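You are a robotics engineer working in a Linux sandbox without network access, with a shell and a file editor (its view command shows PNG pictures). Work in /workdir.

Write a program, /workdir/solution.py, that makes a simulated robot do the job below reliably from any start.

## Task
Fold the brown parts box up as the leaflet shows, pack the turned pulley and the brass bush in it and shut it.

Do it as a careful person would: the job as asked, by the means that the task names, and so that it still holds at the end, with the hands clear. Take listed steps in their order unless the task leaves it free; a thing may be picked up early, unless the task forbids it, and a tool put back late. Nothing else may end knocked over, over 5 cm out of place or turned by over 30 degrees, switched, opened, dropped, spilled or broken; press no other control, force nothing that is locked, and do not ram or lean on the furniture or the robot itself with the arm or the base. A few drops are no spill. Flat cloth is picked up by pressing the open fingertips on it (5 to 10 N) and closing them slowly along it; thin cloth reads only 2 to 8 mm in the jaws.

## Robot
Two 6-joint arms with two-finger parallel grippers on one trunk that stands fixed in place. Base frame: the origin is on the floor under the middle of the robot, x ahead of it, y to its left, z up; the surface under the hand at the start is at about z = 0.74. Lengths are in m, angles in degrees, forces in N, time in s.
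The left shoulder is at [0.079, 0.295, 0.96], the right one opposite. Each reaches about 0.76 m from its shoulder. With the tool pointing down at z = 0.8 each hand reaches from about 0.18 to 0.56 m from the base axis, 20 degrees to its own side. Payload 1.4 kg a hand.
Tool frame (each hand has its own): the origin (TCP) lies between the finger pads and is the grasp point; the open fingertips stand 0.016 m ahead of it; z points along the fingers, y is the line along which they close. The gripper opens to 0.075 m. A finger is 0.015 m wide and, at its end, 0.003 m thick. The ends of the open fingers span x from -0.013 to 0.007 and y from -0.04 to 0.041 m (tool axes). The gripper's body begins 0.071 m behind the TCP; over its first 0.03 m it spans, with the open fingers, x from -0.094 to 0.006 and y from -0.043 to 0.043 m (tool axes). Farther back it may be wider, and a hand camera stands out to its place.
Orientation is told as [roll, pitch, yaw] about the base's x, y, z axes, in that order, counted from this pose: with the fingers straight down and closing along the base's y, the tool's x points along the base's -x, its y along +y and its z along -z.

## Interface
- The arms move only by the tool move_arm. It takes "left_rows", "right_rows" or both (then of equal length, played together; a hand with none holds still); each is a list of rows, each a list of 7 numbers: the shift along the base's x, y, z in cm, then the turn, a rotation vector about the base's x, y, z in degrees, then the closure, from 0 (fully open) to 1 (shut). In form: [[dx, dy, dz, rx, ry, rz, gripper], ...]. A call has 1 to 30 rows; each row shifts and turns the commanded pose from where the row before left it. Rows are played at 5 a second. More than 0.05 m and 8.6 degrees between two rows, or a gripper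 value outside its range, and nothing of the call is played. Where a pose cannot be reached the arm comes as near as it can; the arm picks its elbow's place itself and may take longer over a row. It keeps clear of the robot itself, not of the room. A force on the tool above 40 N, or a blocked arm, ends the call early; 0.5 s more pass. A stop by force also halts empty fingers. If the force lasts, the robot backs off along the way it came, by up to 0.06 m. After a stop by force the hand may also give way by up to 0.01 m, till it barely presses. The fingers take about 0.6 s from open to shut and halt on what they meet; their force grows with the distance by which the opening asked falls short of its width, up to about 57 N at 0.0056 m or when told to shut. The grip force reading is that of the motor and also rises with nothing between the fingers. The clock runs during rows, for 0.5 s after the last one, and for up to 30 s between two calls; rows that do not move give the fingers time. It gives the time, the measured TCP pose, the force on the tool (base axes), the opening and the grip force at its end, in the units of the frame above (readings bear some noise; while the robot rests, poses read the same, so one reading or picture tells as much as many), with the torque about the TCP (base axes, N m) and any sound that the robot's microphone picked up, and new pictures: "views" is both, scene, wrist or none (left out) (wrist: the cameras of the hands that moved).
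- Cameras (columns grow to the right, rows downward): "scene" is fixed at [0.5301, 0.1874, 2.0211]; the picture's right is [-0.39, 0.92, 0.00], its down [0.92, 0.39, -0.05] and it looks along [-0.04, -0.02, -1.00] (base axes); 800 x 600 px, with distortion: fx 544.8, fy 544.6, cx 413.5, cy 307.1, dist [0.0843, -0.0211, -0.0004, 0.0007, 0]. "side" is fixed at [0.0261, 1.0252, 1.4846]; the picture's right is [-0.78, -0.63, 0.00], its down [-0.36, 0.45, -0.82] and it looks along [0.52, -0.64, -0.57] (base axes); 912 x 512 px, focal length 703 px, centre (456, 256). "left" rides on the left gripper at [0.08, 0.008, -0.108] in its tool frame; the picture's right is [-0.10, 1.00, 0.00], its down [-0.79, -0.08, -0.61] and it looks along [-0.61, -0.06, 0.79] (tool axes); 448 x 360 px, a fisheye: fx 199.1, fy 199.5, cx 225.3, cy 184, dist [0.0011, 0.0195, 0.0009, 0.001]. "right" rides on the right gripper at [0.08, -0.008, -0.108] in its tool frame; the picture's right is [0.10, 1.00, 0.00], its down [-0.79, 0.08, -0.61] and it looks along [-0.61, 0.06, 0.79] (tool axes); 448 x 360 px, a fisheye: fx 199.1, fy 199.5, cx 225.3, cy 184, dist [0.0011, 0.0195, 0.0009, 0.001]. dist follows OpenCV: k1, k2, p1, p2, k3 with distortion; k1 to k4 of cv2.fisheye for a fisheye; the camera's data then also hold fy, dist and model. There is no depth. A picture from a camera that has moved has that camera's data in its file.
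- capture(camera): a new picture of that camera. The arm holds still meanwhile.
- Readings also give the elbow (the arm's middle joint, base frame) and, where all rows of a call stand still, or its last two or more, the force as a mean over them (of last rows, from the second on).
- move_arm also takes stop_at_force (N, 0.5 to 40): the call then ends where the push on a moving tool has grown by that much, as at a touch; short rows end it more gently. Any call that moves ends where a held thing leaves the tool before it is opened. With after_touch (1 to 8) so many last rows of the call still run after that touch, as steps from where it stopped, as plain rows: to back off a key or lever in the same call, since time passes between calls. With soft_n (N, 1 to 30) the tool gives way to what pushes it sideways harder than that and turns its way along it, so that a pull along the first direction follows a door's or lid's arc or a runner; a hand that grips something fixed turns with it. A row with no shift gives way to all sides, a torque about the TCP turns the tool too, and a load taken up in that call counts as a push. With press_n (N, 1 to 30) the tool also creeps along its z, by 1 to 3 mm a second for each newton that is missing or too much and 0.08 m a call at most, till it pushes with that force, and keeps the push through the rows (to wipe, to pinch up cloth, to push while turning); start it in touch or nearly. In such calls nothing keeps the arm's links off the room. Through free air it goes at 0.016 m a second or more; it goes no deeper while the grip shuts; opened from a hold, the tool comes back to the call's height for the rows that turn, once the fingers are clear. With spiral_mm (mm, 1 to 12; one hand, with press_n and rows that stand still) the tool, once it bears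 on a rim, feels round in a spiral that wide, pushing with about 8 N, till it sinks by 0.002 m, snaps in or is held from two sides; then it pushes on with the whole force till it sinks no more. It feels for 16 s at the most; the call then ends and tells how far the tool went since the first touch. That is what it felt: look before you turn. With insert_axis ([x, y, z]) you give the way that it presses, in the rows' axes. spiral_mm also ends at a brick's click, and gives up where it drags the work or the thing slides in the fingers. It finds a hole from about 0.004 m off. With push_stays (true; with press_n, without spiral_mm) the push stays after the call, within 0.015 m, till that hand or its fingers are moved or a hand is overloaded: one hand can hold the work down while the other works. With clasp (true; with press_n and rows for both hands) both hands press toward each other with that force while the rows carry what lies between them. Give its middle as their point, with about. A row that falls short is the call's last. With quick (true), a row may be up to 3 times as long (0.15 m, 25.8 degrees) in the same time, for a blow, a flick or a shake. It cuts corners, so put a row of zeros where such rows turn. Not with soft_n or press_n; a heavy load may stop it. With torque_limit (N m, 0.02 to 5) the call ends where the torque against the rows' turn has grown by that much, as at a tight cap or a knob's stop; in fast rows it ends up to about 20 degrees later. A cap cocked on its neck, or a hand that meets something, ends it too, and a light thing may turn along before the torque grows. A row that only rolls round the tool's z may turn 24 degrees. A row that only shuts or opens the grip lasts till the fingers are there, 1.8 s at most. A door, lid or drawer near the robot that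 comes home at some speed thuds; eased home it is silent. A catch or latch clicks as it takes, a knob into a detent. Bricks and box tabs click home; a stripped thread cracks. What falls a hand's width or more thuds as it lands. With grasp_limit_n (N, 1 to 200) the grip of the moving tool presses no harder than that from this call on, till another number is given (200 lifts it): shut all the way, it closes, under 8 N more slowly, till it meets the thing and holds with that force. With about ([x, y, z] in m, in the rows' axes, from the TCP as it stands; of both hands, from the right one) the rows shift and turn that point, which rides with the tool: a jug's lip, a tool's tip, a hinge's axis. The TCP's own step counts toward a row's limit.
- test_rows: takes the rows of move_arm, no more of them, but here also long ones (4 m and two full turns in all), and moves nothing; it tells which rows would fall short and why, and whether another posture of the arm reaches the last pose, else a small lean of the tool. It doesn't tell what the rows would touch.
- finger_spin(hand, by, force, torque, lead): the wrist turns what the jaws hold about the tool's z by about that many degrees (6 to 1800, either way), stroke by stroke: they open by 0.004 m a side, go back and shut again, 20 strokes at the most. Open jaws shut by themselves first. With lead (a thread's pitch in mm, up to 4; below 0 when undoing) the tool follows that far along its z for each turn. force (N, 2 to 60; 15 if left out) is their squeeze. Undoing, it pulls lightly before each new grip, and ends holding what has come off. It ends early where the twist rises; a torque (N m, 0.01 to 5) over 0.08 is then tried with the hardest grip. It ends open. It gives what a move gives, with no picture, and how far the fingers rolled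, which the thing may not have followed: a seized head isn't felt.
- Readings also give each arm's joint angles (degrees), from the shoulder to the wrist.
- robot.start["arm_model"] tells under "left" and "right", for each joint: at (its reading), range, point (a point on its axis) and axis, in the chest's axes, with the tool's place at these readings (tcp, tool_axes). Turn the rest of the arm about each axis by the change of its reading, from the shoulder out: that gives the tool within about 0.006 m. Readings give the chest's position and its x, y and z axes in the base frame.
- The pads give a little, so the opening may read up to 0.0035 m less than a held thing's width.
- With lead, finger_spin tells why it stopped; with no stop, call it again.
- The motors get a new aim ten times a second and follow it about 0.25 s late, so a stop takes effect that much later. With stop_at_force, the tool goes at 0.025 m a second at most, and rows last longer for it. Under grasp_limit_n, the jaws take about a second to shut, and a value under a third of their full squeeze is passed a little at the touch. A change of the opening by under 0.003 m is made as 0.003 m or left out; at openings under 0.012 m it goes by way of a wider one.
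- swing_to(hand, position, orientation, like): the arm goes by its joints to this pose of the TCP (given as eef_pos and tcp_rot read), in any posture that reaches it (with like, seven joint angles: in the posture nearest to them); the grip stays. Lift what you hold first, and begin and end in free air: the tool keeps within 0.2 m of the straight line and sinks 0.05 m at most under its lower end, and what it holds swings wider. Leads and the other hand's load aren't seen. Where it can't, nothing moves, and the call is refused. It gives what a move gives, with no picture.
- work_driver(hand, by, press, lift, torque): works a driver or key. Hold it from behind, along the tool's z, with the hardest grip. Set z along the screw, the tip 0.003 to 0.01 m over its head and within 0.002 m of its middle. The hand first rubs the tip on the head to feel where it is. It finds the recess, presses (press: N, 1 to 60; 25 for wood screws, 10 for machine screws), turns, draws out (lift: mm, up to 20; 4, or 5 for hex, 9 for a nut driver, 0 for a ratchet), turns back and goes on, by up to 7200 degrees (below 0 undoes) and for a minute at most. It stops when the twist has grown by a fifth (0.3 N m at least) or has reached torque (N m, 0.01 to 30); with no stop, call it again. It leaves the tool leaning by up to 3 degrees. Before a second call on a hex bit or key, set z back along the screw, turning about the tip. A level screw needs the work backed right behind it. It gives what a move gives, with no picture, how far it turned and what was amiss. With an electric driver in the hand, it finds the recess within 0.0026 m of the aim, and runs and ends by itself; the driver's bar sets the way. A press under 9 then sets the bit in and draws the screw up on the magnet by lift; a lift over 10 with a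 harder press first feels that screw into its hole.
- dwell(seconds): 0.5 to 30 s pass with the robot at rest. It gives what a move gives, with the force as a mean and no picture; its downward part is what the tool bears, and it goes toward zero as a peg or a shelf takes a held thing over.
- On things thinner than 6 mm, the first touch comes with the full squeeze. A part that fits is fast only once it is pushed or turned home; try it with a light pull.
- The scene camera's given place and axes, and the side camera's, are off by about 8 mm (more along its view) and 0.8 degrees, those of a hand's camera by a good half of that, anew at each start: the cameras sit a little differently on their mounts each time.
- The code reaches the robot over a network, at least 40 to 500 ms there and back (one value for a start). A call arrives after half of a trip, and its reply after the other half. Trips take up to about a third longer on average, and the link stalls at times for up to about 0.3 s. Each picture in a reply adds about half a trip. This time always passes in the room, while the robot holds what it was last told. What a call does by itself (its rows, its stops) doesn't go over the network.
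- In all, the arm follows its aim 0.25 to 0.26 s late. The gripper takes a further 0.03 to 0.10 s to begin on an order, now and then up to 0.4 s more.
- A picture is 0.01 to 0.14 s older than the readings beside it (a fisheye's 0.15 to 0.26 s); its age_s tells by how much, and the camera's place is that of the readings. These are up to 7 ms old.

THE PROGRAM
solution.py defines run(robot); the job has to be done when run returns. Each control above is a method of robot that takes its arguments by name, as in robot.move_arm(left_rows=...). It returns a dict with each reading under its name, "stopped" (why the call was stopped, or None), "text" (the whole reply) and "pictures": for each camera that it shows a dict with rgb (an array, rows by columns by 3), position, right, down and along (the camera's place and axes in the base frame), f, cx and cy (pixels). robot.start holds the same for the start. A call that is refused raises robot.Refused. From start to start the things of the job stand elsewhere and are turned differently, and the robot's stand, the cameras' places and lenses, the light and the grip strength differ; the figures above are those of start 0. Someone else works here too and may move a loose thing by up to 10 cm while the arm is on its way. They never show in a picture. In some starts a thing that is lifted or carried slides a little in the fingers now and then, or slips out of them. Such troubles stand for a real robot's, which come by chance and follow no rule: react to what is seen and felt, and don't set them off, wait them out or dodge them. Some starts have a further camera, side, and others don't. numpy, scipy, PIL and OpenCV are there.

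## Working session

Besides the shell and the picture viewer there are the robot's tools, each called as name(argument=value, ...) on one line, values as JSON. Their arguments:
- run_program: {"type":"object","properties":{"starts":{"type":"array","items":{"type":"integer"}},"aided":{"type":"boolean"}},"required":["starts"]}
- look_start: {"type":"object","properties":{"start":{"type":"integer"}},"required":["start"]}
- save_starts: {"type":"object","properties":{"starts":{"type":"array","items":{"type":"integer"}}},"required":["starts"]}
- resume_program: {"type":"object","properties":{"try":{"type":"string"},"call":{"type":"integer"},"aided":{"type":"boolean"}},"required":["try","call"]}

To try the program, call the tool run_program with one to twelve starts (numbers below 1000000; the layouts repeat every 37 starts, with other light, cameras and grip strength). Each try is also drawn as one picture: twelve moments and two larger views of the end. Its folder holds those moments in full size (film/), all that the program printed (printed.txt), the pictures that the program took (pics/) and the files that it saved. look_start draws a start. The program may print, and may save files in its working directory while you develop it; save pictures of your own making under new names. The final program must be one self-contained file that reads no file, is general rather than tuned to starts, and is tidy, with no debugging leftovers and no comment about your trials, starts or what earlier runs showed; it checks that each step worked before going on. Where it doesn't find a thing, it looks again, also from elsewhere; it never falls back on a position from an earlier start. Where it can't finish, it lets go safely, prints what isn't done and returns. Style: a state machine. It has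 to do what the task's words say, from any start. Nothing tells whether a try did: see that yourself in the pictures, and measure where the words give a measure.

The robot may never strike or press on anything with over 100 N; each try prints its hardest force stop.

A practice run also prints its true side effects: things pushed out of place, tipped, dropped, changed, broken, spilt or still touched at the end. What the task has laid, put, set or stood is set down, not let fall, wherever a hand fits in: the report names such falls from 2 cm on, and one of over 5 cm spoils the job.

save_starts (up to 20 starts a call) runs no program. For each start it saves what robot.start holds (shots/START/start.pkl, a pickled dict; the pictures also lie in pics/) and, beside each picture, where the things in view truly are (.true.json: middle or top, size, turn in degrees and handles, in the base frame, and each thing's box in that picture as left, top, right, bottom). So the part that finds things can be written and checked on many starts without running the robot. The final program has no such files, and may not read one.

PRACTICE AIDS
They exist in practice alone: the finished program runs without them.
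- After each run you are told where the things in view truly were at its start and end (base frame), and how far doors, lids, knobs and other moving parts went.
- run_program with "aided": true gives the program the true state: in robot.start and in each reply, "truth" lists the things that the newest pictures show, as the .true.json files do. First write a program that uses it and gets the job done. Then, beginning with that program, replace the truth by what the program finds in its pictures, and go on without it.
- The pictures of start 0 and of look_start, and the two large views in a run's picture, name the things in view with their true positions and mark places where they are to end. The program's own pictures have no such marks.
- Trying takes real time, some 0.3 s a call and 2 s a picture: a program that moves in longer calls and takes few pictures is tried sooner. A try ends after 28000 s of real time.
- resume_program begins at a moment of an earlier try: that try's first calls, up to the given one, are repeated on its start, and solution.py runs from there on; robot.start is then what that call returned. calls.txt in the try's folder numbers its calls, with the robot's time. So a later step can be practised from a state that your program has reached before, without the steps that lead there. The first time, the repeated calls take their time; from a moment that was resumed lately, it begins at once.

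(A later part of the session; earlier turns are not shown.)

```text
truly, at the end (base frame, m): brown parts box middle [0.361, -0.065, 0.741], turned 0.0 degrees; turned pulley middle [0.322, -0.066, 0.751], turned 128.0 degrees; brown parts box inside top [0.361, -0.063, 0.743], turned 0.0 degrees; brass bush middle [0.387, -0.064, 0.752], turned -137.0 degrees; brown parts box left front ear middle [0.299, -0.123, 0.77], turned to 89.6 degrees (shut 90.0, open 0.0); brown parts box wall top middle [0.361, -0.123, 0.8], turned to 80.6 degrees (shut 90.0, open 0.0); brown parts box front wall middle [0.361, -0.127, 0.771], turned to 89.6 degrees (shut 90.0, open 0.0); brown parts box inner wall middle [0.361, -0.119, 0.772], turned to 98.6 degrees (shut 90.0, open 0.0); brown parts box lid flap middle [0.361, -0.115, 0.775], turned to 87.9 degrees (shut 90.0, open 0.0); brown parts box right front ear middle [0.423, -0.123, 0.771], turned to 89.6 degrees (shut 90.0, open 0.0); brown parts box left side middle [0.27, -0.065, 0.771], turned to 90.1 degrees (shut 90.0, open 0.0); brown parts box left lid wing middle [0.278, -0.06, 0.779], turned to 101.5 degrees (shut 90.0, open 0.0); brown parts box lid middle [0.361, -0.058, 0.8], turned to 91.9 degrees (shut 90.0, open 0.0); brown parts box left back ear middle [0.299, -0.006, 0.77], turned to 89.5 degrees (shut 90.0, open 0.0); brown parts box back wall middle [0.361, -0.002, 0.771], turned to 87.8 degrees (shut 90.0, open 0.0); brown parts box right back ear middle [0.423, -0.006, 0.771], turned to 89.5 degrees (shut 90.0, open 0.0)
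truly, parts that move: brown parts box wall top turns from 90 (shut) to 0 (open) degrees: -0 at the start, -0 to 97.7 on the way, 80.6 at the end; brown parts box inner wall turns from 90 (shut) to 0 (open) degrees: -0 at the start, -0 to 109.8 on the way, 98.6 at the end; brown parts box front wall turns from 90 (shut) to 0 (open) degrees: -0 at the start, -0.1 to 90.8 on the way, 89.6 at the end; brown parts box left front ear turns from 90 (shut) to 0 (open) degrees: -0 at the start, -28.3 to 140 on the way, 89.6 at the end; brown parts box right side turns from 90 (shut) to 0 (open) degrees: -0 at the start, -0 to 147.1 on the way, 90 at the end; brown parts box right front ear turns from 90 (shut) to 0 (open) degrees: -0 at the start, -28.2 to 139.5 on the way, 89.6 at the end; brown parts box left side turns from 90 (shut) to 0 (open) degrees: -0 at the start, -0 to 147.1 on the way, 90.1 at the end; brown parts box right back ear turns from 90 (shut) to 0 (open) degrees: 0 at the start, -28.1 to 147.4 on the way, 89.5 at the end
The box is folded, packed and shut.

start 3709: the program ran to its end; ended at 1713 s after 748 calls; force stops 0; side effects: none; picture: runs/112_start3709/film.png
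truly, at the start (base frame, m): brown parts box middle [0.305, 0.063, 0.741], turned -118.0 degrees; turned pulley middle [0.337, -0.215, 0.748], turned 130.0 degrees; brown parts box inside top [0.307, 0.062, 0.743], turned -118.0 degrees; brass bush middle [0.198, -0.162, 0.749], turned 167.0 degrees; brown parts box back wall middle [0.386, 0.02, 0.741], turned to -0.0 degrees (shut 90.0, open 0.0); brown parts box left side middle [0.362, 0.169, 0.741], turned to -0.0 degrees (shut 90.0, open 0.0); brown parts box front wall middle [0.225, 0.105, 0.741], turned to -0.0 degrees (shut 90.0, open 0.0); brown parts box left back ear middle [0.439, 0.128, 0.741], turned to 0.0 degrees (shut 90.0, open 0.0); brown parts box wall top middle [0.197, 0.12, 0.741], turned to -0.0 degrees (shut 90.0, open 0.0); brown parts box left front ear middle [0.284, 0.21, 0.741], turned to -0.0 degrees (shut 90.0, open 0.0); brown parts box right side middle [0.249, -0.044, 0.741], turned to -0.0 degrees (shut 90.0, open 0.0); brown parts box inner wall middle [0.168, 0.135, 0.741], turned to -0.0 degrees (shut 90.0, open 0.0); brown parts box right back ear middle [0.327, -0.085, 0.741], turned to 0.0 degrees (shut 90.0, open 0.0); brown parts box right front ear middle [0.172, -0.003, 0.741], turned to -0.0 degrees (shut 90.0, open 0.0); brown parts box lid middle [0.461, -0.02, 0.741], turned to -0.0 degrees (shut 90.0, open 0.0); brown parts box left lid wing middle [0.514, 0.074, 0.741], turned to 0.0 degrees (shut 90.0, open 0.0)
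truly, at the end (base frame, m): brown parts box middle [0.371, -0.102, 0.741], turned 1.0 degrees; turned pulley middle [0.331, -0.1, 0.751], turned 156.0 degrees; brown parts box inside top [0.371, -0.1, 0.743], turned 1.0 degrees; brass bush middle [0.398, -0.1, 0.752], turned 147.0 degrees; brown parts box left front ear middle [0.309, -0.161, 0.771], turned to 89.6 degrees (shut 90.0, open 0.0); brown parts box wall top middle [0.371, -0.16, 0.8], turned to 88.8 degrees (shut 90.0, open 0.0); brown parts box front wall middle [0.371, -0.164, 0.771], turned to 89.5 degrees (shut 90.0, open 0.0); brown parts box inner wall middle [0.371, -0.156, 0.771], turned to 90.5 degrees (shut 90.0, open 0.0); brown parts box lid flap middle [0.371, -0.152, 0.775], turned to 87.5 degrees (shut 90.0, open 0.0); brown parts box left side middle [0.279, -0.103, 0.771], turned to 89.3 degrees (shut 90.0, open 0.0); brown parts box left lid wing middle [0.287, -0.098, 0.779], turned to 99.3 degrees (shut 90.0, open 0.0); brown parts box right front ear middle [0.434, -0.159, 0.771], turned to 89.6 degrees (shut 90.0, open 0.0); brown parts box lid middle [0.371, -0.095, 0.799], turned to 92.3 degrees (shut 90.0, open 0.0); brown parts box left back ear middle [0.308, -0.044, 0.771], turned to 89.5 degrees (shut 90.0, open 0.0); brown parts box back wall middle [0.37, -0.039, 0.771], turned to 87.9 degrees (shut 90.0, open 0.0); brown parts box right back ear middle [0.433, -0.043, 0.771], turned to 89.5 degrees (shut 90.0, open 0.0)
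truly, parts that move: brown parts box back wall turns from 90 (shut) to 0 (open) degrees: -0 at the start, -0.9 to 90.4 on the way, 87.9 at the end; brown parts box left side turns from 90 (shut) to 0 (open) degrees: -0 at the start, -0 to 147.1 on the way, 89.3 at the end; brown parts box front wall turns from 90 (shut) to 0 (open) degrees: -0 at the start, -0.4 to 91 on the way, 89.5 at the end; brown parts box left back ear turns from 90 (shut) to 0 (open) degrees: 0 at the start, -28.2 to 148 on the way, 89.5 at the end; brown parts box wall top turns from 90 (shut) to 0 (open) degrees: -0 at the start, -0 to 97.2 on the way, 88.8 at the end; brown parts box left front ear turns from 90 (shut) to 0 (open) degrees: -0 at the start, -28.3 to 139.5 on the way, 89.6 at the end; brown parts box right side turns from 90 (shut) to 0 (open) degrees: -0 at the start, -0 to 147.3 on the way, 89.5 at the end; brown parts box inner wall turns from 90 (shut) to 0 (open) degrees: -0 at the start, -0 to 111.2 on the way, 90.5 at the end
roll: the tabs have not clicked home
pack: the fingers have missed the pulley
pack: the right arm fell short
The box is folded, packed and shut.

start 3712: the program ran to its end; ended at 1341 s after 607 calls; force stops 0; side effects: none; picture: runs/112_start3712/film.png
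truly, at the start (base frame, m): brown parts box middle [0.457, 0.135, 0.741], turned -114.0 degrees; turned pulley middle [0.329, -0.044, 0.748], turned 120.0 degrees; brown parts box inside top [0.459, 0.134, 0.743], turned -114.0 degrees; brass bush middle [0.44, -0.135, 0.749], turned 174.0 degrees; brown parts box inner wall middle [0.316, 0.198, 0.741], turned to -0.0 degrees (shut 90.0, open 0.0); brown parts box wall top middle [0.345, 0.185, 0.741], turned to -0.0 degrees (shut 90.0, open 0.0); brown parts box front wall middle [0.374, 0.172, 0.741], turned to -0.0 degrees (shut 90.0, open 0.0); brown parts box left front ear middle [0.426, 0.281, 0.741], turned to -0.0 degrees (shut 90.0, open 0.0); brown parts box right front ear middle [0.329, 0.06, 0.741], turned to -0.0 degrees (shut 90.0, open 0.0); brown parts box left side middle [0.506, 0.246, 0.741], turned to -0.0 degrees (shut 90.0, open 0.0); brown parts box right side middle [0.409, 0.025, 0.741], turned to -0.0 degrees (shut 90.0, open 0.0); brown parts box back wall middle [0.54, 0.099, 0.741], turned to -0.0 degrees (shut 90.0, open 0.0); brown parts box left back ear middle [0.586, 0.21, 0.741], turned to 0.0 degrees (shut 90.0, open 0.0); brown parts box right back ear middle [0.489, -0.01, 0.741], turned to 0.0 degrees (shut 90.0, open 0.0); brown parts box lid middle [0.619, 0.064, 0.741], turned to -0.0 degrees (shut 90.0, open 0.0); brown parts box left lid wing middle [0.665, 0.162, 0.741], turned to 0.0 degrees (shut 90.0, open 0.0)
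truly, at the end (base frame, m): brown parts box middle [0.359, -0.079, 0.741], turned -3.0 degrees; turned pulley middle [0.321, -0.077, 0.751], turned 73.0 degrees; brown parts box inside top [0.359, -0.077, 0.743], turned -3.0 degrees; brass bush middle [0.384, -0.078, 0.752], turned 148.0 degrees; brown parts box left front ear middle [0.294, -0.134, 0.77], turned to 89.6 degrees (shut 90.0, open 0.0); brown parts box wall top middle [0.356, -0.137, 0.8], turned to 81.4 degrees (shut 90.0, open 0.0); brown parts box front wall middle [0.356, -0.14, 0.771], turned to 89.6 degrees (shut 90.0, open 0.0); brown parts box inner wall middle [0.356, -0.133, 0.772], turned to 98.0 degrees (shut 90.0, open 0.0); brown parts box lid flap middle [0.356, -0.129, 0.774], turned to 87.2 degrees (shut 90.0, open 0.0); brown parts box right front ear middle [0.418, -0.14, 0.771], turned to 89.6 degrees (shut 90.0, open 0.0); brown parts box left side middle [0.267, -0.074, 0.771], turned to 90.2 degrees (shut 90.0, open 0.0); brown parts box left lid wing middle [0.276, -0.07, 0.779], turned to 101.6 degrees (shut 90.0, open 0.0); brown parts box lid middle [0.359, -0.071, 0.799], turned to 92.6 degrees (shut 90.0, open 0.0); brown parts box left back ear middle [0.3, -0.017, 0.77], turned to 89.5 degrees (shut 90.0, open 0.0); brown parts box back wall middle [0.362, -0.016, 0.771], turned to 87.9 degrees (shut 90.0, open 0.0); brown parts box right lid wing middle [0.443, -0.078, 0.778], turned to 97.8 degrees (shut 90.0, open 0.0)
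truly, parts that move: brown parts box inner wall turns from 90 (shut) to 0 (open) degrees: -0 at the start, -0 to 109.7 on the way, 98 at the end; brown parts box wall top turns from 90 (shut) to 0 (open) degrees: -0 at the start, -0 to 98.3 on the way, 81.4 at the end; brown parts box front wall turns from 90 (shut) to 0 (open) degrees: -0 at the start, -1.3 to 91 on the way, 89.6 at the end; brown parts box left front ear turns from 90 (shut) to 0 (open) degrees: -0 at the start, -27.9 to 139.6 on the way, 89.6 at the end; brown parts box right front ear turns from 90 (shut) to 0 (open) degrees: -0 at the start, -36.3 to 139 on the way, 89.6 at the end; brown parts box left side turns from 90 (shut) to 0 (open) degrees: -0 at the start, -0 to 147 on the way, 90.2 at the end; brown parts box right side turns from 90 (shut) to 0 (open) degrees: -0 at the start, -0 to 149 on the way, 89.8 at the end; brown parts box back wall turns from 90 (shut) to 0 (open) degrees: -0 at the start, -0.9 to 90.4 on the way, 87.9 at the end
ears: stopped in row 1 (left hand): the arm was blocked (hand on something outside); the commanded pose is now the measured one
The box is folded, packed and shut.

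start 3715: the program ran to its end; ended at 1360 s after 649 calls; force stops 0; side effects: none; picture: runs/112_start3715/film.png
truly, at the start (base frame, m): brown parts box middle [0.368, 0.219, 0.741], turned -152.0 degrees; turned pulley middle [0.362, -0.155, 0.748], turned 141.0 degrees; brown parts box inside top [0.369, 0.217, 0.743], turned -152.0 degrees; brass bush middle [0.475, -0.172, 0.749], turned -18.0 degrees; brown parts box right side middle [0.261, 0.163, 0.741], turned to -0.0 degrees (shut 90.0, open 0.0); brown parts box right front ear middle [0.221, 0.24, 0.741], turned to -0.0 degrees (shut 90.0, open 0.0); brown parts box right back ear middle [0.302, 0.085, 0.741], turned to 0.0 degrees (shut 90.0, open 0.0); brown parts box front wall middle [0.326, 0.299, 0.741], turned to -0.0 degrees (shut 90.0, open 0.0); brown parts box back wall middle [0.41, 0.138, 0.741], turned to -0.0 degrees (shut 90.0, open 0.0); brown parts box wall top middle [0.311, 0.328, 0.741], turned to -0.0 degrees (shut 90.0, open 0.0); brown parts box inner wall middle [0.296, 0.356, 0.741], turned to -0.0 degrees (shut 90.0, open 0.0); brown parts box right lid wing middle [0.356, 0.01, 0.741], turned to 0.0 degrees (shut 90.0, open 0.0); brown parts box lid middle [0.45, 0.063, 0.741], turned to -0.0 degrees (shut 90.0, open 0.0); brown parts box left side middle [0.475, 0.275, 0.741], turned to -0.0 degrees (shut 90.0, open 0.0); brown parts box left front ear middle [0.434, 0.352, 0.741], turned to -0.0 degrees (shut 90.0, open 0.0); brown parts box left back ear middle [0.515, 0.197, 0.741], turned to 0.0 degrees (shut 90.0, open 0.0)
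truly, at the end (base frame, m): brown parts box middle [0.359, -0.063, 0.741], turned -2.0 degrees; turned pulley middle [0.324, -0.059, 0.751], turned 89.0 degrees; brown parts box inside top [0.359, -0.061, 0.743], turned -2.0 degrees; brass bush middle [0.387, -0.061, 0.752], turned -37.0 degrees; brown parts box left front ear middle [0.295, -0.12, 0.771], turned to 89.6 degrees (shut 90.0, open 0.0); brown parts box wall top middle [0.358, -0.121, 0.8], turned to 80.3 degrees (shut 90.0, open 0.0); brown parts box front wall middle [0.358, -0.125, 0.771], turned to 89.6 degrees (shut 90.0, open 0.0); brown parts box inner wall middle [0.358, -0.118, 0.772], turned to 98.9 degrees (shut 90.0, open 0.0); brown parts box lid flap middle [0.358, -0.113, 0.777], turned to 88.4 degrees (shut 90.0, open 0.0); brown parts box right front ear middle [0.42, -0.123, 0.771], turned to 89.6 degrees (shut 90.0, open 0.0); brown parts box left lid wing middle [0.277, -0.057, 0.78], turned to 101.6 degrees (shut 90.0, open 0.0); brown parts box left side middle [0.268, -0.061, 0.771], turned to 89.2 degrees (shut 90.0, open 0.0); brown parts box left back ear middle [0.299, -0.003, 0.771], turned to 89.5 degrees (shut 90.0, open 0.0); brown parts box lid middle [0.36, -0.056, 0.8], turned to 91.3 degrees (shut 90.0, open 0.0); brown parts box back wall middle [0.361, 0.0, 0.771], turned to 87.8 degrees (shut 90.0, open 0.0); brown parts box right back ear middle [0.423, -0.006, 0.771], turned to 89.5 degrees (shut 90.0, open 0.0)
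truly, parts that move: brown parts box right side turns from 90 (shut) to 0 (open) degrees: -0 at the start, -0 to 150.2 on the way, 89.4 at the end; brown parts box right front ear turns from 90 (shut) to 0 (open) degrees: -0 at the start, -40.7 to 139.6 on the way, 89.6 at the end; brown parts box right back ear turns from 90 (shut) to 0 (open) degrees: 0 at the start, -40.7 to 147.4 on the way, 89.5 at the end; brown parts box front wall turns from 90 (shut) to 0 (open) degrees: -0 at the start, -0.1 to 90.4 on the way, 89.6 at the end; brown parts box back wall turns from 90 (shut) to 0 (open) degrees: -0 at the start, -1 to 90.4 on the way, 87.8 at the end; brown parts box wall top turns from 90 (shut) to 0 (open) degrees: -0 at the start, -0 to 97.1 on the way, 80.3 at the end; brown parts box inner wall turns from 90 (shut) to 0 (open) degrees: -0 at the start, -0 to 111 on the way, 98.9 at the end; brown parts box right lid wing turns from 90 (shut) to 0 (open) degrees: 0 at the start, -0.1 to 164.9 on the way, 97.4 at the end
The box is folded, packed and shut.

start 3718: the program ran to its end; ended at 1466 s after 636 calls; force stops 1, the hardest at 40 N; side effects: none; picture: runs/112_start3718/film.png
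truly, at the start (base frame, m): brown parts box middle [0.385, 0.255, 0.741], turned -164.0 degrees; turned pulley middle [0.253, -0.077, 0.748], turned 53.0 degrees; brown parts box inside top [0.385, 0.254, 0.743], turned -164.0 degrees; brass bush middle [0.377, -0.155, 0.749], turned -50.0 degrees; brown parts box right side middle [0.269, 0.222, 0.741], turned to -0.0 degrees (shut 90.0, open 0.0); brown parts box right back ear middle [0.293, 0.138, 0.741], turned to 0.0 degrees (shut 90.0, open 0.0); brown parts box right lid wing middle [0.331, 0.053, 0.741], turned to 0.0 degrees (shut 90.0, open 0.0); brown parts box right front ear middle [0.245, 0.306, 0.741], turned to -0.0 degrees (shut 90.0, open 0.0); brown parts box back wall middle [0.41, 0.168, 0.741], turned to -0.0 degrees (shut 90.0, open 0.0); brown parts box front wall middle [0.36, 0.342, 0.741], turned to -0.0 degrees (shut 90.0, open 0.0); brown parts box wall top middle [0.351, 0.373, 0.741], turned to -0.0 degrees (shut 90.0, open 0.0); brown parts box inner wall middle [0.342, 0.404, 0.741], turned to -0.0 degrees (shut 90.0, open 0.0); brown parts box lid middle [0.434, 0.086, 0.741], turned to -0.0 degrees (shut 90.0, open 0.0); brown parts box lid flap middle [0.456, 0.008, 0.741], turned to -0.0 degrees (shut 90.0, open 0.0); brown parts box left side middle [0.501, 0.289, 0.741], turned to -0.0 degrees (shut 90.0, open 0.0); brown parts box left back ear middle [0.525, 0.204, 0.741], turned to 0.0 degrees (shut 90.0, open 0.0)
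truly, at the end (base frame, m): brown parts box middle [0.365, -0.061, 0.741], turned 0.0 degrees; turned pulley middle [0.328, -0.061, 0.751], turned -23.0 degrees; brown parts box inside top [0.365, -0.06, 0.743], turned 0.0 degrees; brass bush middle [0.391, -0.059, 0.752], turned -76.0 degrees; brown parts box left front ear middle [0.303, -0.12, 0.771], turned to 89.6 degrees (shut 90.0, open 0.0); brown parts box wall top middle [0.365, -0.12, 0.8], turned to 83.9 degrees (shut 90.0, open 0.0); brown parts box front wall middle [0.365, -0.123, 0.771], turned to 89.5 degrees (shut 90.0, open 0.0); brown parts box inner wall middle [0.365, -0.116, 0.772], turned to 95.4 degrees (shut 90.0, open 0.0); brown parts box lid flap middle [0.365, -0.112, 0.776], turned to 88.3 degrees (shut 90.0, open 0.0); brown parts box right front ear middle [0.427, -0.12, 0.771], turned to 89.6 degrees (shut 90.0, open 0.0); brown parts box left side middle [0.273, -0.061, 0.771], turned to 89.2 degrees (shut 90.0, open 0.0); brown parts box left lid wing middle [0.282, -0.057, 0.78], turned to 101.6 degrees (shut 90.0, open 0.0); brown parts box lid middle [0.365, -0.054, 0.8], turned to 91.5 degrees (shut 90.0, open 0.0); brown parts box left back ear middle [0.303, -0.003, 0.771], turned to 89.5 degrees (shut 90.0, open 0.0); brown parts box back wall middle [0.365, 0.001, 0.771], turned to 87.8 degrees (shut 90.0, open 0.0); brown parts box right back ear middle [0.427, -0.003, 0.771], turned to 89.5 degrees (shut 90.0, open 0.0)
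truly, parts that move: brown parts box right side turns from 90 (shut) to 0 (open) degrees: -0 at the start, -0 to 147.3 on the way, 89.6 at the end; brown parts box right back ear turns from 90 (shut) to 0 (open) degrees: 0 at the start, -28.9 to 147.7 on the way, 89.5 at the end; brown parts box right lid wing turns from 90 (shut) to 0 (open) degrees: 0 at the start, -0.1 to 167.4 on the way, 98.8 at the end; brown parts box right front ear turns from 90 (shut) to 0 (open) degrees: -0 at the start, -28.9 to 140 on the way, 89.6 at the end; brown parts box back wall turns from 90 (shut) to 0 (open) degrees: -0 at the start, -0.6 to 90.4 on the way, 87.8 at the end; brown parts box front wall turns from 90 (shut) to 0 (open) degrees: -0 at the start, -0.1 to 90.5 on the way, 89.5 at the end; brown parts box wall top turns from 90 (shut) to 0 (open) degrees: -0 at the start, -0 to 97.2 on the way, 83.9 at the end; brown parts box inner wall turns from 90 (shut) to 0 (open) degrees: -0 at the start, -0 to 106.2 on the way, 95.4 at the end
place: stopped in row 18 (left hand): the force on the tool passed its limit at 40 N (the readings are from after the stop); the commanded pose is now the measured one
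The box is folded, packed and shut.

start 3721: the program ran to its end; ended at 1267 s after 593 calls; force stops 0; side effects: none; picture: runs/112_start3721/film.png
truly, at the start (base frame, m): brown parts box middle [0.474, 0.291, 0.741], turned -133.0 degrees; turned pulley middle [0.282, 0.094, 0.748], turned -57.0 degrees; brown parts box inside top [0.475, 0.29, 0.743], turned -133.0 degrees; brass bush middle [0.407, -0.105, 0.749], turned 90.0 degrees; brown parts box right front ear middle [0.328, 0.262, 0.741], turned to -0.0 degrees (shut 90.0, open 0.0); brown parts box inner wall middle [0.36, 0.396, 0.741], turned to -0.0 degrees (shut 90.0, open 0.0); brown parts box wall top middle [0.384, 0.374, 0.741], turned to -0.0 degrees (shut 90.0, open 0.0); brown parts box right side middle [0.393, 0.202, 0.741], turned to -0.0 degrees (shut 90.0, open 0.0); brown parts box right back ear middle [0.457, 0.143, 0.741], turned to 0.0 degrees (shut 90.0, open 0.0); brown parts box front wall middle [0.407, 0.353, 0.741], turned to -0.0 degrees (shut 90.0, open 0.0); brown parts box right lid wing middle [0.533, 0.09, 0.741], turned to 0.0 degrees (shut 90.0, open 0.0); brown parts box left front ear middle [0.491, 0.439, 0.741], turned to -0.0 degrees (shut 90.0, open 0.0); brown parts box back wall middle [0.541, 0.23, 0.741], turned to -0.0 degrees (shut 90.0, open 0.0); brown parts box left side middle [0.556, 0.38, 0.741], turned to -0.0 degrees (shut 90.0, open 0.0); brown parts box lid middle [0.604, 0.172, 0.741], turned to -0.0 degrees (shut 90.0, open 0.0); brown parts box left back ear middle [0.62, 0.32, 0.741], turned to 0.0 degrees (shut 90.0, open 0.0)
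truly, at the end (base frame, m): brown parts box middle [0.367, -0.068, 0.741], turned -1.0 degrees; turned pulley middle [0.329, -0.066, 0.751], turned -120.0 degrees; brown parts box inside top [0.367, -0.066, 0.743], turned -1.0 degrees; brown parts box left front ear middle [0.304, -0.125, 0.771], turned to 89.6 degrees (shut 90.0, open 0.0); brown parts box wall top middle [0.366, -0.127, 0.8], turned to 81.8 degrees (shut 90.0, open 0.0); brown parts box front wall middle [0.366, -0.13, 0.771], turned to 89.6 degrees (shut 90.0, open 0.0); brown parts box inner wall middle [0.366, -0.123, 0.772], turned to 97.4 degrees (shut 90.0, open 0.0); brown parts box lid flap middle [0.366, -0.118, 0.776], turned to 88.0 degrees (shut 90.0, open 0.0); brown parts box right front ear middle [0.428, -0.128, 0.771], turned to 89.6 degrees (shut 90.0, open 0.0); brown parts box left side middle [0.275, -0.066, 0.771], turned to 89.5 degrees (shut 90.0, open 0.0); brown parts box left lid wing middle [0.283, -0.062, 0.779], turned to 96.7 degrees (shut 90.0, open 0.0); brown parts box lid middle [0.367, -0.061, 0.8], turned to 91.8 degrees (shut 90.0, open 0.0); brown parts box left back ear middle [0.306, -0.008, 0.771], turned to 89.5 degrees (shut 90.0, open 0.0); brown parts box back wall middle [0.368, -0.005, 0.771], turned to 87.8 degrees (shut 90.0, open 0.0); brown parts box right back ear middle [0.43, -0.011, 0.771], turned to 89.5 degrees (shut 90.0, open 0.0); brown parts box right lid wing middle [0.451, -0.066, 0.779], turned to 98.7 degrees (shut 90.0, open 0.0)
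truly, parts that move: brown parts box right front ear turns from 90 (shut) to 0 (open) degrees: -0 at the start, -29.1 to 139.7 on the way, 89.6 at the end; brown parts box inner wall turns from 90 (shut) to 0 (open) degrees: -0 at the start, -0 to 110.2 on the way, 97.4 at the end; brown parts box wall top turns from 90 (shut) to 0 (open) degrees: -0 at the start, -0 to 97.9 on the way, 81.8 at the end; brown parts box right side turns from 90 (shut) to 0 (open) degrees: -0 at the start, -0 to 147.3 on the way, 89.7 at the end; brown parts box right back ear turns from 90 (shut) to 0 (open) degrees: 0 at the start, -29 to 147.7 on the way, 89.5 at the end; brown parts box front wall turns from 90 (shut) to 0 (open) degrees: -0 at the start, -0.2 to 91 on the way, 89.6 at the end; brown parts box right lid wing turns from 90 (shut) to 0 (open) degrees: 0 at the start, 0 to 167.6 on the way, 98.7 at the end; brown parts box left front ear turns from 90 (shut) to 0 (open) degrees: -0 at the start, -26.4 to 139.5 on the way, 89.6 at the end
The box is folded, packed and shut.

start 3726: the program ran to its end; ended at 1347 s after 662 calls; force stops 0; side effects: none; picture: runs/112_start3726/film.png
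truly, at the start (base frame, m): brown parts box middle [0.443, 0.202, 0.741], turned -175.0 degrees; turned pulley middle [0.343, -0.065, 0.748], turned 167.0 degrees; brown parts box inside top [0.443, 0.201, 0.743], turned -175.0 degrees; brass bush middle [0.54, -0.121, 0.749], turned -74.0 degrees; brown parts box right front ear middle [0.315, 0.28, 0.741], turned to -0.0 degrees (shut 90.0, open 0.0); brown parts box inner wall middle [0.43, 0.357, 0.741], turned to -0.0 degrees (shut 90.0, open 0.0); brown parts box wall top middle [0.433, 0.325, 0.741], turned to -0.0 degrees (shut 90.0, open 0.0); brown parts box front wall middle [0.435, 0.293, 0.741], turned to -0.0 degrees (shut 90.0, open 0.0); brown parts box right side middle [0.323, 0.192, 0.741], turned to -0.0 degrees (shut 90.0, open 0.0)
truly, at the end (base frame, m): brown parts box middle [0.358, -0.058, 0.741], turned 1.0 degrees; turned pulley middle [0.321, -0.058, 0.751], turned 106.0 degrees; brown parts box inside top [0.358, -0.056, 0.743], turned 1.0 degrees; brass bush middle [0.383, -0.055, 0.752], turned -172.0 degrees; brown parts box left front ear middle [0.297, -0.117, 0.771], turned to 89.6 degrees (shut 90.0, open 0.0); brown parts box wall top middle [0.36, -0.116, 0.8], turned to 80.3 degrees (shut 90.0, open 0.0); brown parts box front wall middle [0.36, -0.12, 0.771], turned to 89.6 degrees (shut 90.0, open 0.0); brown parts box inner wall middle [0.36, -0.112, 0.772], turned to 98.9 degrees (shut 90.0, open 0.0); brown parts box lid flap middle [0.359, -0.108, 0.776], turned to 88.1 degrees (shut 90.0, open 0.0); brown parts box left side middle [0.267, -0.06, 0.771], turned to 89.2 degrees (shut 90.0, open 0.0); brown parts box left lid wing middle [0.275, -0.055, 0.779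], turned to 99.2 degrees (shut 90.0, open 0.0); brown parts box right front ear middle [0.422, -0.115, 0.77], turned to 89.6 degrees (shut 90.0, open 0.0); brown parts box lid middle [0.358, -0.051, 0.8], turned to 91.7 degrees (shut 90.0, open 0.0); brown parts box left back ear middle [0.295, -0.001, 0.771], turned to 89.6 degrees (shut 90.0, open 0.0); brown parts box back wall middle [0.357, 0.005, 0.771], turned to 87.8 degrees (shut 90.0, open 0.0); brown parts box right back ear middle [0.419, 0.002, 0.77], turned to 89.5 degrees (shut 90.0, open 0.0)
truly, parts that move: brown parts box right front ear turns from 90 (shut) to 0 (open) degrees: -0 at the start, -31.1 to 139.2 on the way, 89.6 at the end; brown parts box inner wall turns from 90 (shut) to 0 (open) degrees: -0 at the start, -0 to 106 on the way, 98.9 at the end; brown parts box wall top turns from 90 (shut) to 0 (open) degrees: -0 at the start, -0 to 97.3 on the way, 80.3 at the end; brown parts box front wall turns from 90 (shut) to 0 (open) degrees: -0 at the start, -0.1 to 90.5 on the way, 89.6 at the end; brown parts box right side turns from 90 (shut) to 0 (open) degrees: -0 at the start, -0 to 147.8 on the way, 90.2 at the end; brown parts box right back ear turns from 90 (shut) to 0 (open) degrees: 0 at the start, -31.1 to 148 on the way, 89.5 at the end; brown parts box left front ear turns from 90 (shut) to 0 (open) degrees: -0 at the start, -30.4 to 139.9 on the way, 89.6 at the end; brown parts box right lid wing turns from 90 (shut) to 0 (open) degrees: 0 at the start, 0 to 172 on the way, 102 at the end
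pack: the fingers have missed the pulley
pack: the part slipped out of the fingers
The box is folded, packed and shut.

start 3729: the program ran to its end; ended at 1409 s after 638 calls; force stops 1, the hardest at 40 N; side effects: none; picture: runs/112_start3729/film.png
truly, at the start (base frame, m): brown parts box middle [0.38, -0.04, 0.741], turned -109.0 degrees; turned pulley middle [0.439, -0.313, 0.748], turned -30.0 degrees; brown parts box inside top [0.381, -0.04, 0.743], turned -109.0 degrees; brass bush middle [0.318, -0.257, 0.749], turned 129.0 degrees; leaflet middle [0.524, 0.401, 0.873], turned -104.0 degrees; brown parts box right side middle [0.34, -0.154, 0.741], turned to -0.0 degrees (shut 90.0, open 0.0); brown parts box right back ear middle [0.423, -0.182, 0.741], turned to 0.0 degrees (shut 90.0, open 0.0); brown parts box right front ear middle [0.257, -0.124, 0.741], turned to -0.0 degrees (shut 90.0, open 0.0); brown parts box right lid wing middle [0.513, -0.201, 0.741], turned to 0.0 degrees (shut 90.0, open 0.0); brown parts box left front ear middle [0.337, 0.103, 0.741], turned to -0.0 degrees (shut 90.0, open 0.0); brown parts box back wall middle [0.466, -0.07, 0.741], turned to -0.0 degrees (shut 90.0, open 0.0); brown parts box front wall middle [0.294, -0.01, 0.741], turned to -0.0 degrees (shut 90.0, open 0.0); brown parts box wall top middle [0.264, 0.001, 0.741], turned to -0.0 degrees (shut 90.0, open 0.0); brown parts box lid middle [0.546, -0.098, 0.741], turned to -0.0 degrees (shut 90.0, open 0.0); brown parts box left side middle [0.42, 0.074, 0.741], turned to -0.0 degrees (shut 90.0, open 0.0); brown parts box inner wall middle [0.234, 0.012, 0.741], turned to -0.0 degrees (shut 90.0, open 0.0)
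truly, at the end (base frame, m): brown parts box middle [0.338, -0.149, 0.741], turned 9.0 degrees; turned pulley middle [0.301, -0.152, 0.751], turned -18.0 degrees; brown parts box inside top [0.338, -0.148, 0.743], turned 9.0 degrees; brass bush middle [0.363, -0.143, 0.752], turned 104.0 degrees; brown parts box left front ear middle [0.286, -0.217, 0.771], turned to 89.6 degrees (shut 90.0, open 0.0); leaflet middle [0.523, 0.406, 0.873], turned -105.0 degrees; brown parts box wall top middle [0.347, -0.207, 0.8], turned to 88.9 degrees (shut 90.0, open 0.0); brown parts box front wall middle [0.348, -0.21, 0.771], turned to 89.5 degrees (shut 90.0, open 0.0); brown parts box inner wall middle [0.347, -0.203, 0.771], turned to 90.4 degrees (shut 90.0, open 0.0); brown parts box lid flap middle [0.346, -0.199, 0.775], turned to 87.7 degrees (shut 90.0, open 0.0); brown parts box left side middle [0.248, -0.164, 0.771], turned to 89.5 degrees (shut 90.0, open 0.0); brown parts box left lid wing middle [0.255, -0.158, 0.779], turned to 98.2 degrees (shut 90.0, open 0.0); brown parts box lid middle [0.337, -0.142, 0.8], turned to 92.1 degrees (shut 90.0, open 0.0); brown parts box right front ear middle [0.409, -0.197, 0.771], turned to 89.6 degrees (shut 90.0, open 0.0); brown parts box left back ear middle [0.268, -0.101, 0.771], turned to 89.5 degrees (shut 90.0, open 0.0); brown parts box right lid wing middle [0.422, -0.132, 0.779], turned to 94.6 degrees (shut 90.0, open 0.0)
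truly, parts that move: brown parts box right side turns from 90 (shut) to 0 (open) degrees: -0 at the start, -0 to 148.9 on the way, 89.7 at the end; brown parts box right back ear turns from 90 (shut) to 0 (open) degrees: 0 at the start, -36.1 to 148.7 on the way, 89.5 at the end; brown parts box right front ear turns from 90 (shut) to 0 (open) degrees: -0 at the start, -36.1 to 138.6 on the way, 89.6 at the end; brown parts box right lid wing turns from 90 (shut) to 0 (open) degrees: 0 at the start, 0 to 161.2 on the way, 94.6 at the end; brown parts box left front ear turns from 90 (shut) to 0 (open) degrees: -0 at the start, -29.2 to 139.5 on the way, 89.6 at the end; brown parts box back wall turns from 90 (shut) to 0 (open) degrees: -0 at the start, -1.3 to 90.4 on the way, 87.8 at the end; brown parts box front wall turns from 90 (shut) to 0 (open) degrees: -0 at the start, -0.1 to 90.5 on the way, 89.5 at the end; brown parts box wall top turns from 90 (shut) to 0 (open) degrees: -0 at the start, -0 to 97.4 on the way, 88.9 at the end
place: stopped in row 6 (right hand): the force on the tool passed its limit at 40 N (the readings are from after the stop); the commanded pose is now the measured one
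The box is folded, packed and shut.

start 3732: the program ran to its end; ended at 1341 s after 628 calls; force stops 0; side effects: none; picture: runs/112_start3732/film.png
truly, at the start (base frame, m): brown parts box middle [0.348, 0.081, 0.741], turned -154.0 degrees; turned pulley middle [0.266, -0.115, 0.748], turned 175.0 degrees; brown parts box inside top [0.349, 0.079, 0.743], turned -154.0 degrees; brass bush middle [0.244, -0.22, 0.749], turned -104.0 degrees; brown parts box front wall middle [0.308, 0.162, 0.741], turned to -0.0 degrees (shut 90.0, open 0.0); brown parts box wall top middle [0.293, 0.191, 0.741], turned to -0.0 degrees (shut 90.0, open 0.0); brown parts box left front ear middle [0.417, 0.213, 0.741], turned to -0.0 degrees (shut 90.0, open 0.0); brown parts box inner wall middle [0.279, 0.22, 0.741], turned to -0.0 degrees (shut 90.0, open 0.0); brown parts box left side middle [0.456, 0.134, 0.741], turned to -0.0 degrees (shut 90.0, open 0.0); brown parts box right front ear middle [0.201, 0.106, 0.741], turned to -0.0 degrees (shut 90.0, open 0.0); brown parts box back wall middle [0.388, 0.0, 0.741], turned to -0.0 degrees (shut 90.0, open 0.0); brown parts box left back ear middle [0.495, 0.056, 0.741], turned to 0.0 degrees (shut 90.0, open 0.0); brown parts box right lid wing middle [0.33, -0.127, 0.741], turned to 0.0 degrees (shut 90.0, open 0.0); brown parts box right side middle [0.24, 0.028, 0.741], turned to -0.0 degrees (shut 90.0, open 0.0); brown parts box right back ear middle [0.279, -0.051, 0.741], turned to 0.0 degrees (shut 90.0, open 0.0); brown parts box lid middle [0.426, -0.077, 0.741], turned to -0.0 degrees (shut 90.0, open 0.0)
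truly, at the end (base frame, m): brown parts box middle [0.355, -0.064, 0.741], turned -1.0 degrees; turned pulley middle [0.315, -0.066, 0.751], turned 81.0 degrees; brown parts box inside top [0.355, -0.063, 0.743], turned -1.0 degrees; brown parts box left front ear middle [0.292, -0.122, 0.771], turned to 89.6 degrees (shut 90.0, open 0.0); brown parts box wall top middle [0.354, -0.123, 0.8], turned to 83.2 degrees (shut 90.0, open 0.0); brown parts box front wall middle [0.354, -0.126, 0.771], turned to 89.5 degrees (shut 90.0, open 0.0); brown parts box inner wall middle [0.354, -0.119, 0.772], turned to 96.0 degrees (shut 90.0, open 0.0); brown parts box lid flap middle [0.354, -0.115, 0.775], turned to 87.8 degrees (shut 90.0, open 0.0); brown parts box right front ear middle [0.417, -0.124, 0.771], turned to 89.6 degrees (shut 90.0, open 0.0); leaflet middle [0.573, 0.441, 0.873], turned -95.0 degrees; brown parts box left side middle [0.264, -0.063, 0.771], turned to 89.8 degrees (shut 90.0, open 0.0); brown parts box left lid wing middle [0.272, -0.059, 0.779], turned to 101.7 degrees (shut 90.0, open 0.0); brown parts box left back ear middle [0.294, -0.005, 0.771], turned to 89.5 degrees (shut 90.0, open 0.0); brown parts box lid middle [0.355, -0.057, 0.8], turned to 92.0 degrees (shut 90.0, open 0.0); brown parts box back wall middle [0.356, -0.002, 0.771], turned to 87.8 degrees (shut 90.0, open 0.0); brown parts box right back ear middle [0.419, -0.007, 0.771], turned to 89.6 degrees (shut 90.0, open 0.0)
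truly, parts that move: brown parts box front wall turns from 90 (shut) to 0 (open) degrees: -0 at the start, -0.1 to 90.9 on the way, 89.5 at the end; brown parts box wall top turns from 90 (shut) to 0 (open) degrees: -0 at the start, -0.1 to 98.4 on the way, 83.2 at the end; brown parts box left front ear turns from 90 (shut) to 0 (open) degrees: -0 at the start, -32.5 to 140.4 on the way, 89.6 at the end; brown parts box inner wall turns from 90 (shut) to 0 (open) degrees: -0 at the start, -0 to 108.6 on the way, 96 at the end; brown parts box left side turns from 90 (shut) to 0 (open) degrees: -0 at the start, -0 to 148.1 on the way, 89.8 at the end; brown parts box right front ear turns from 90 (shut) to 0 (open) degrees: -0 at the start, -29.1 to 139.7 on the way, 89.6 at the end; brown parts box back wall turns from 90 (shut) to 0 (open) degrees: -0 at the start, -0.9 to 90.4 on the way, 87.8 at the end; brown parts box left back ear turns from 90 (shut) to 0 (open) degrees: 0 at the start, -32.5 to 148 on the way, 89.5 at the end
The box is folded, packed and shut.

start 3735: the program ran to its end; ended at 1502 s after 648 calls; force stops 0; side effects: none; picture: runs/112_start3735/film.png
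truly, at the start (base frame, m): brown parts box middle [0.384, 0.216, 0.741], turned 42.0 degrees; turned pulley middle [0.222, -0.009, 0.748], turned -163.0 degrees; brown parts box inside top [0.383, 0.217, 0.743], turned 42.0 degrees; brass bush middle [0.395, -0.088, 0.749], turned -38.0 degrees; brown parts box back wall middle [0.323, 0.283, 0.741], turned to -0.0 degrees (shut 90.0, open 0.0); brown parts box left back ear middle [0.236, 0.199, 0.741], turned to 0.0 degrees (shut 90.0, open 0.0); brown parts box left side middle [0.295, 0.134, 0.741], turned to -0.0 degrees (shut 90.0, open 0.0); brown parts box lid middle [0.265, 0.346, 0.741], turned to -0.0 degrees (shut 90.0, open 0.0); brown parts box left lid wing middle [0.184, 0.275, 0.741], turned to 0.0 degrees (shut 90.0, open 0.0); brown parts box front wall middle [0.446, 0.149, 0.741], turned to -0.0 degrees (shut 90.0, open 0.0); brown parts box right back ear middle [0.414, 0.362, 0.741], turned to 0.0 degrees (shut 90.0, open 0.0); brown parts box left front ear middle [0.355, 0.07, 0.741], turned to -0.0 degrees (shut 90.0, open 0.0); brown parts box right side middle [0.473, 0.297, 0.741], turned to -0.0 degrees (shut 90.0, open 0.0); brown parts box wall top middle [0.468, 0.125, 0.741], turned to -0.0 degrees (shut 90.0, open 0.0); brown parts box right lid wing middle [0.343, 0.421, 0.741], turned to 0.0 degrees (shut 90.0, open 0.0); brown parts box lid flap middle [0.211, 0.405, 0.741], turned to -0.0 degrees (shut 90.0, open 0.0)
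truly, at the end (base frame, m): brown parts box middle [0.364, -0.063, 0.741], turned 0.0 degrees; turned pulley middle [0.324, -0.062, 0.751], turned 154.0 degrees; brown parts box inside top [0.364, -0.061, 0.743], turned 0.0 degrees; brass bush middle [0.389, -0.06, 0.752], turned -73.0 degrees; brown parts box left front ear middle [0.302, -0.121, 0.771], turned to 89.6 degrees (shut 90.0, open 0.0); brown parts box wall top middle [0.364, -0.121, 0.8], turned to 80.8 degrees (shut 90.0, open 0.0); brown parts box front wall middle [0.364, -0.124, 0.771], turned to 89.6 degrees (shut 90.0, open 0.0); brown parts box inner wall middle [0.364, -0.117, 0.772], turned to 98.4 degrees (shut 90.0, open 0.0); brown parts box lid flap middle [0.364, -0.113, 0.776], turned to 87.9 degrees (shut 90.0, open 0.0); brown parts box right front ear middle [0.427, -0.121, 0.771], turned to 89.6 degrees (shut 90.0, open 0.0); brown parts box left side middle [0.272, -0.063, 0.771], turned to 89.3 degrees (shut 90.0, open 0.0); brown parts box left lid wing middle [0.281, -0.059, 0.779], turned to 101.4 degrees (shut 90.0, open 0.0); brown parts box lid middle [0.364, -0.055, 0.8], turned to 91.9 degrees (shut 90.0, open 0.0); brown parts box left back ear middle [0.301, -0.004, 0.771], turned to 89.5 degrees (shut 90.0, open 0.0); brown parts box back wall middle [0.364, 0.0, 0.771], turned to 87.8 degrees (shut 90.0, open 0.0); brown parts box right back ear middle [0.426, -0.004, 0.771], turned to 89.5 degrees (shut 90.0, open 0.0)
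truly, parts that move: brown parts box back wall turns from 90 (shut) to 0 (open) degrees: -0 at the start, -0.9 to 90.4 on the way, 87.8 at the end; brown parts box left back ear turns from 90 (shut) to 0 (open) degrees: 0 at the start, -28.5 to 147 on the way, 89.5 at the end; brown parts box left side turns from 90 (shut) to 0 (open) degrees: -0 at the start, -0 to 147.2 on the way, 89.3 at the end; brown parts box lid turns from 90 (shut) to 0 (open) degrees: -0 at the start, -0.1 to 91.9 on the way, 91.9 at the end; brown parts box left lid wing turns from 90 (shut) to 0 (open) degrees: 0 at the start, 0 to 172 on the way, 101.4 at the end; brown parts box front wall turns from 90 (shut) to 0 (open) degrees: -0 at the start, -0.1 to 90.8 on the way, 89.6 at the end; brown parts box right back ear turns from 90 (shut) to 0 (open) degrees: 0 at the start, -24.3 to 147.9 on the way, 89.5 at the end; brown parts box left front ear turns from 90 (shut) to 0 (open) degrees: -0 at the start, -28.6 to 139.9 on the way, 89.6 at the end
The box is folded, packed and shut.
```

```bash
cd /workdir; w/sm 12; for d in runs/112_*; do echo -n "$d "; grep -h HOLD $d/out.txt | sed 's/.*61.0\]//' | tr '\n' '|'; echo; done
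```

```text
112_start3700 last check_lid push 2 carry 4 seat 1 FAIL 0 597 1339.6 real 1173 s cpu 83 s
112_start3703 last check_lid push 2 carry 4 seat 1 FAIL 0 608 1497.4 real 1236 s cpu 84 s
112_start3706 last check_lid push 2 carry 4 seat 1 FAIL 0 612 1502.4 real 1269 s cpu 82 s
112_start3709 last check_lid push 2 carry 5 seat 4 FAIL 1 748 1713.3 real 1373 s cpu 89 s
    407 roll SETBACK the tabs have not clicked home @ roll:1909 >
    583 pack SETBACK the fingers have missed the pulley @ pack:2018 pick:1679 >l0 p[254.0 -327.0 8.0] b[412.0 -350.0 9.0]
    604 pack TEXT right hand out of reach, approached as far as the arm can: row 3 (row 3: the arm would meet the robot's body; short by 0.005 m and 0.0 degrees) 
    605 pack SETBACK the right arm fell short @ pack:2016 put_aside:1700 pick:1675 move:901 play:883 >p[254.0 -327.0 8.0] b[412.0 -350.0 9.0]
112_start3712 last check_lid push 1 carry 4 seat 1 FAIL 0 607 1340.6 real 1192 s cpu 83 s
    159 ears STOPPED stopped in row 1 (left hand): the arm was blocked (hand on something outside) 
    159 ears SETBACK stopped in row 1 (left hand): the arm was blocked (hand on something outside) @ ears:1844 turn_ear:1584 hold:1455 move:901 play:879 >
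    164 ears STOPPED stopped (left hand): the arm was blocked 
112_start3715 last check_lid push 3 carry 4 seat 3 FAIL 0 649 1359.5 real 1241 s cpu 86 s
112_start3718 last check_lid push 5 carry 4 seat 1 FAIL 0 636 1466.3 real 1272 s cpu 89 s
    68 place STOPPED stopped in row 18 (left hand): the force on the tool passed its limit at 40 N (the readings are from after the stop) 
    68 place SETBACK stopped in row 18 (left hand): the force on the tool passed its limit at 40 N (the readings are from after the stop) @ place:1824 bring_to:1524 push_blank:1486 mo >[390.0 236.0 -160.9]
112_start3721 last check_lid push 2 carry 4 seat 1 FAIL 0 593 1266.6 real 1139 s cpu 82 s
112_start3726 last check_lid push 4 carry 4 seat 1 FAIL 1 662 1347.2 real 1183 s cpu 88 s
    520 pack SETBACK the fingers have missed the pulley @ pack:2018 pick:1679 >[356.0 -56.0 0.7] lfe90 bw40 l0 p[593.0 -220.0 8.0] b[589.0 -304.0 9.0
    544 pack STOPPED stopped in row 6 (right hand): the held thing left the tool 
    544 pack SETBACK the part slipped out of the fingers @ pack:2020 set_down:1687 move:901 play:877 >p[589.0 -218.0 8.0] b[589.0 -304.0 9.0]
112_start3729 last check_lid push 5 carry 5 seat 1 FAIL 1 638 1408.6 real 1192 s cpu 94 s
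    77 place STOPPED stopped in row 6 (right hand): the force on the tool passed its limit at 40 N (the readings are from after the stop) 
    77 place SETBACK stopped in row 6 (right hand): the force on the tool passed its limit at 40 N (the readings are from after the stop) @ place:1824 bring_to:1524 push_blank:1486 mo >[374.0 -56.0 -111.3]
112_start3732 last check_lid push 4 carry 5 seat 1 FAIL 0 628 1341.3 real 1199 s cpu 87 s
112_start3735 last check_lid push 5 carry 3 seat 2 FAIL 0 648 1501.8 real 1270 s cpu 88 s
runs/112_start3700  [0.5 -0.8 -0.7] op 5.3| [-1.4 -2.0 -1.1] op 5.3|
runs/112_start3703  [-2.7 0.9 1.2] op 5.0| [-1.5 -0.1 0.8] op 5.0|
runs/112_start3706  [-2.0 1.0 -0.7] op 5.1| [-0.2 -1.6 -2.0] op 5.1|
runs/112_start3709  [-0.7 1.9 -1.3] op 5.3| [-1.8 -0.2 -0.9] op 5.3|
runs/112_start3712  [-2.2 0.2 -0.4] op 5.2| [-1.4 -0.4 -0.5] op 5.2|
runs/112_start3715  [-1.1 -0.0 -1.7] op 5.0| [-0.1 -1.4 -1.9] op 5.2|
runs/112_start3718  [-0.3 -0.7 -3.4] op 5.3| [-0.6 -2.1 -3.4] op 5.3|
runs/112_start3721  [-2.0 -0.5 -3.2] op 5.1| [-0.8 -0.9 -3.0] op 5.1|
runs/112_start3726  [-0.5 0.1 -1.5] op 5.0| [-0.0 -0.3 -0.1] op 5.0|
runs/112_start3729  [1.3 -1.8 -3.7] op 6.8| [0.7 -0.5 -0.2] op 5.1|
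runs/112_start3732  [-0.7 -1.2 -4.3] op 7.0| [-0.9 -2.0 -2.2] op 5.3|
runs/112_start3735  [-2.2 0.3 -4.3] op 5.1| [-2.6 -0.2 -3.1] op 5.1|
```

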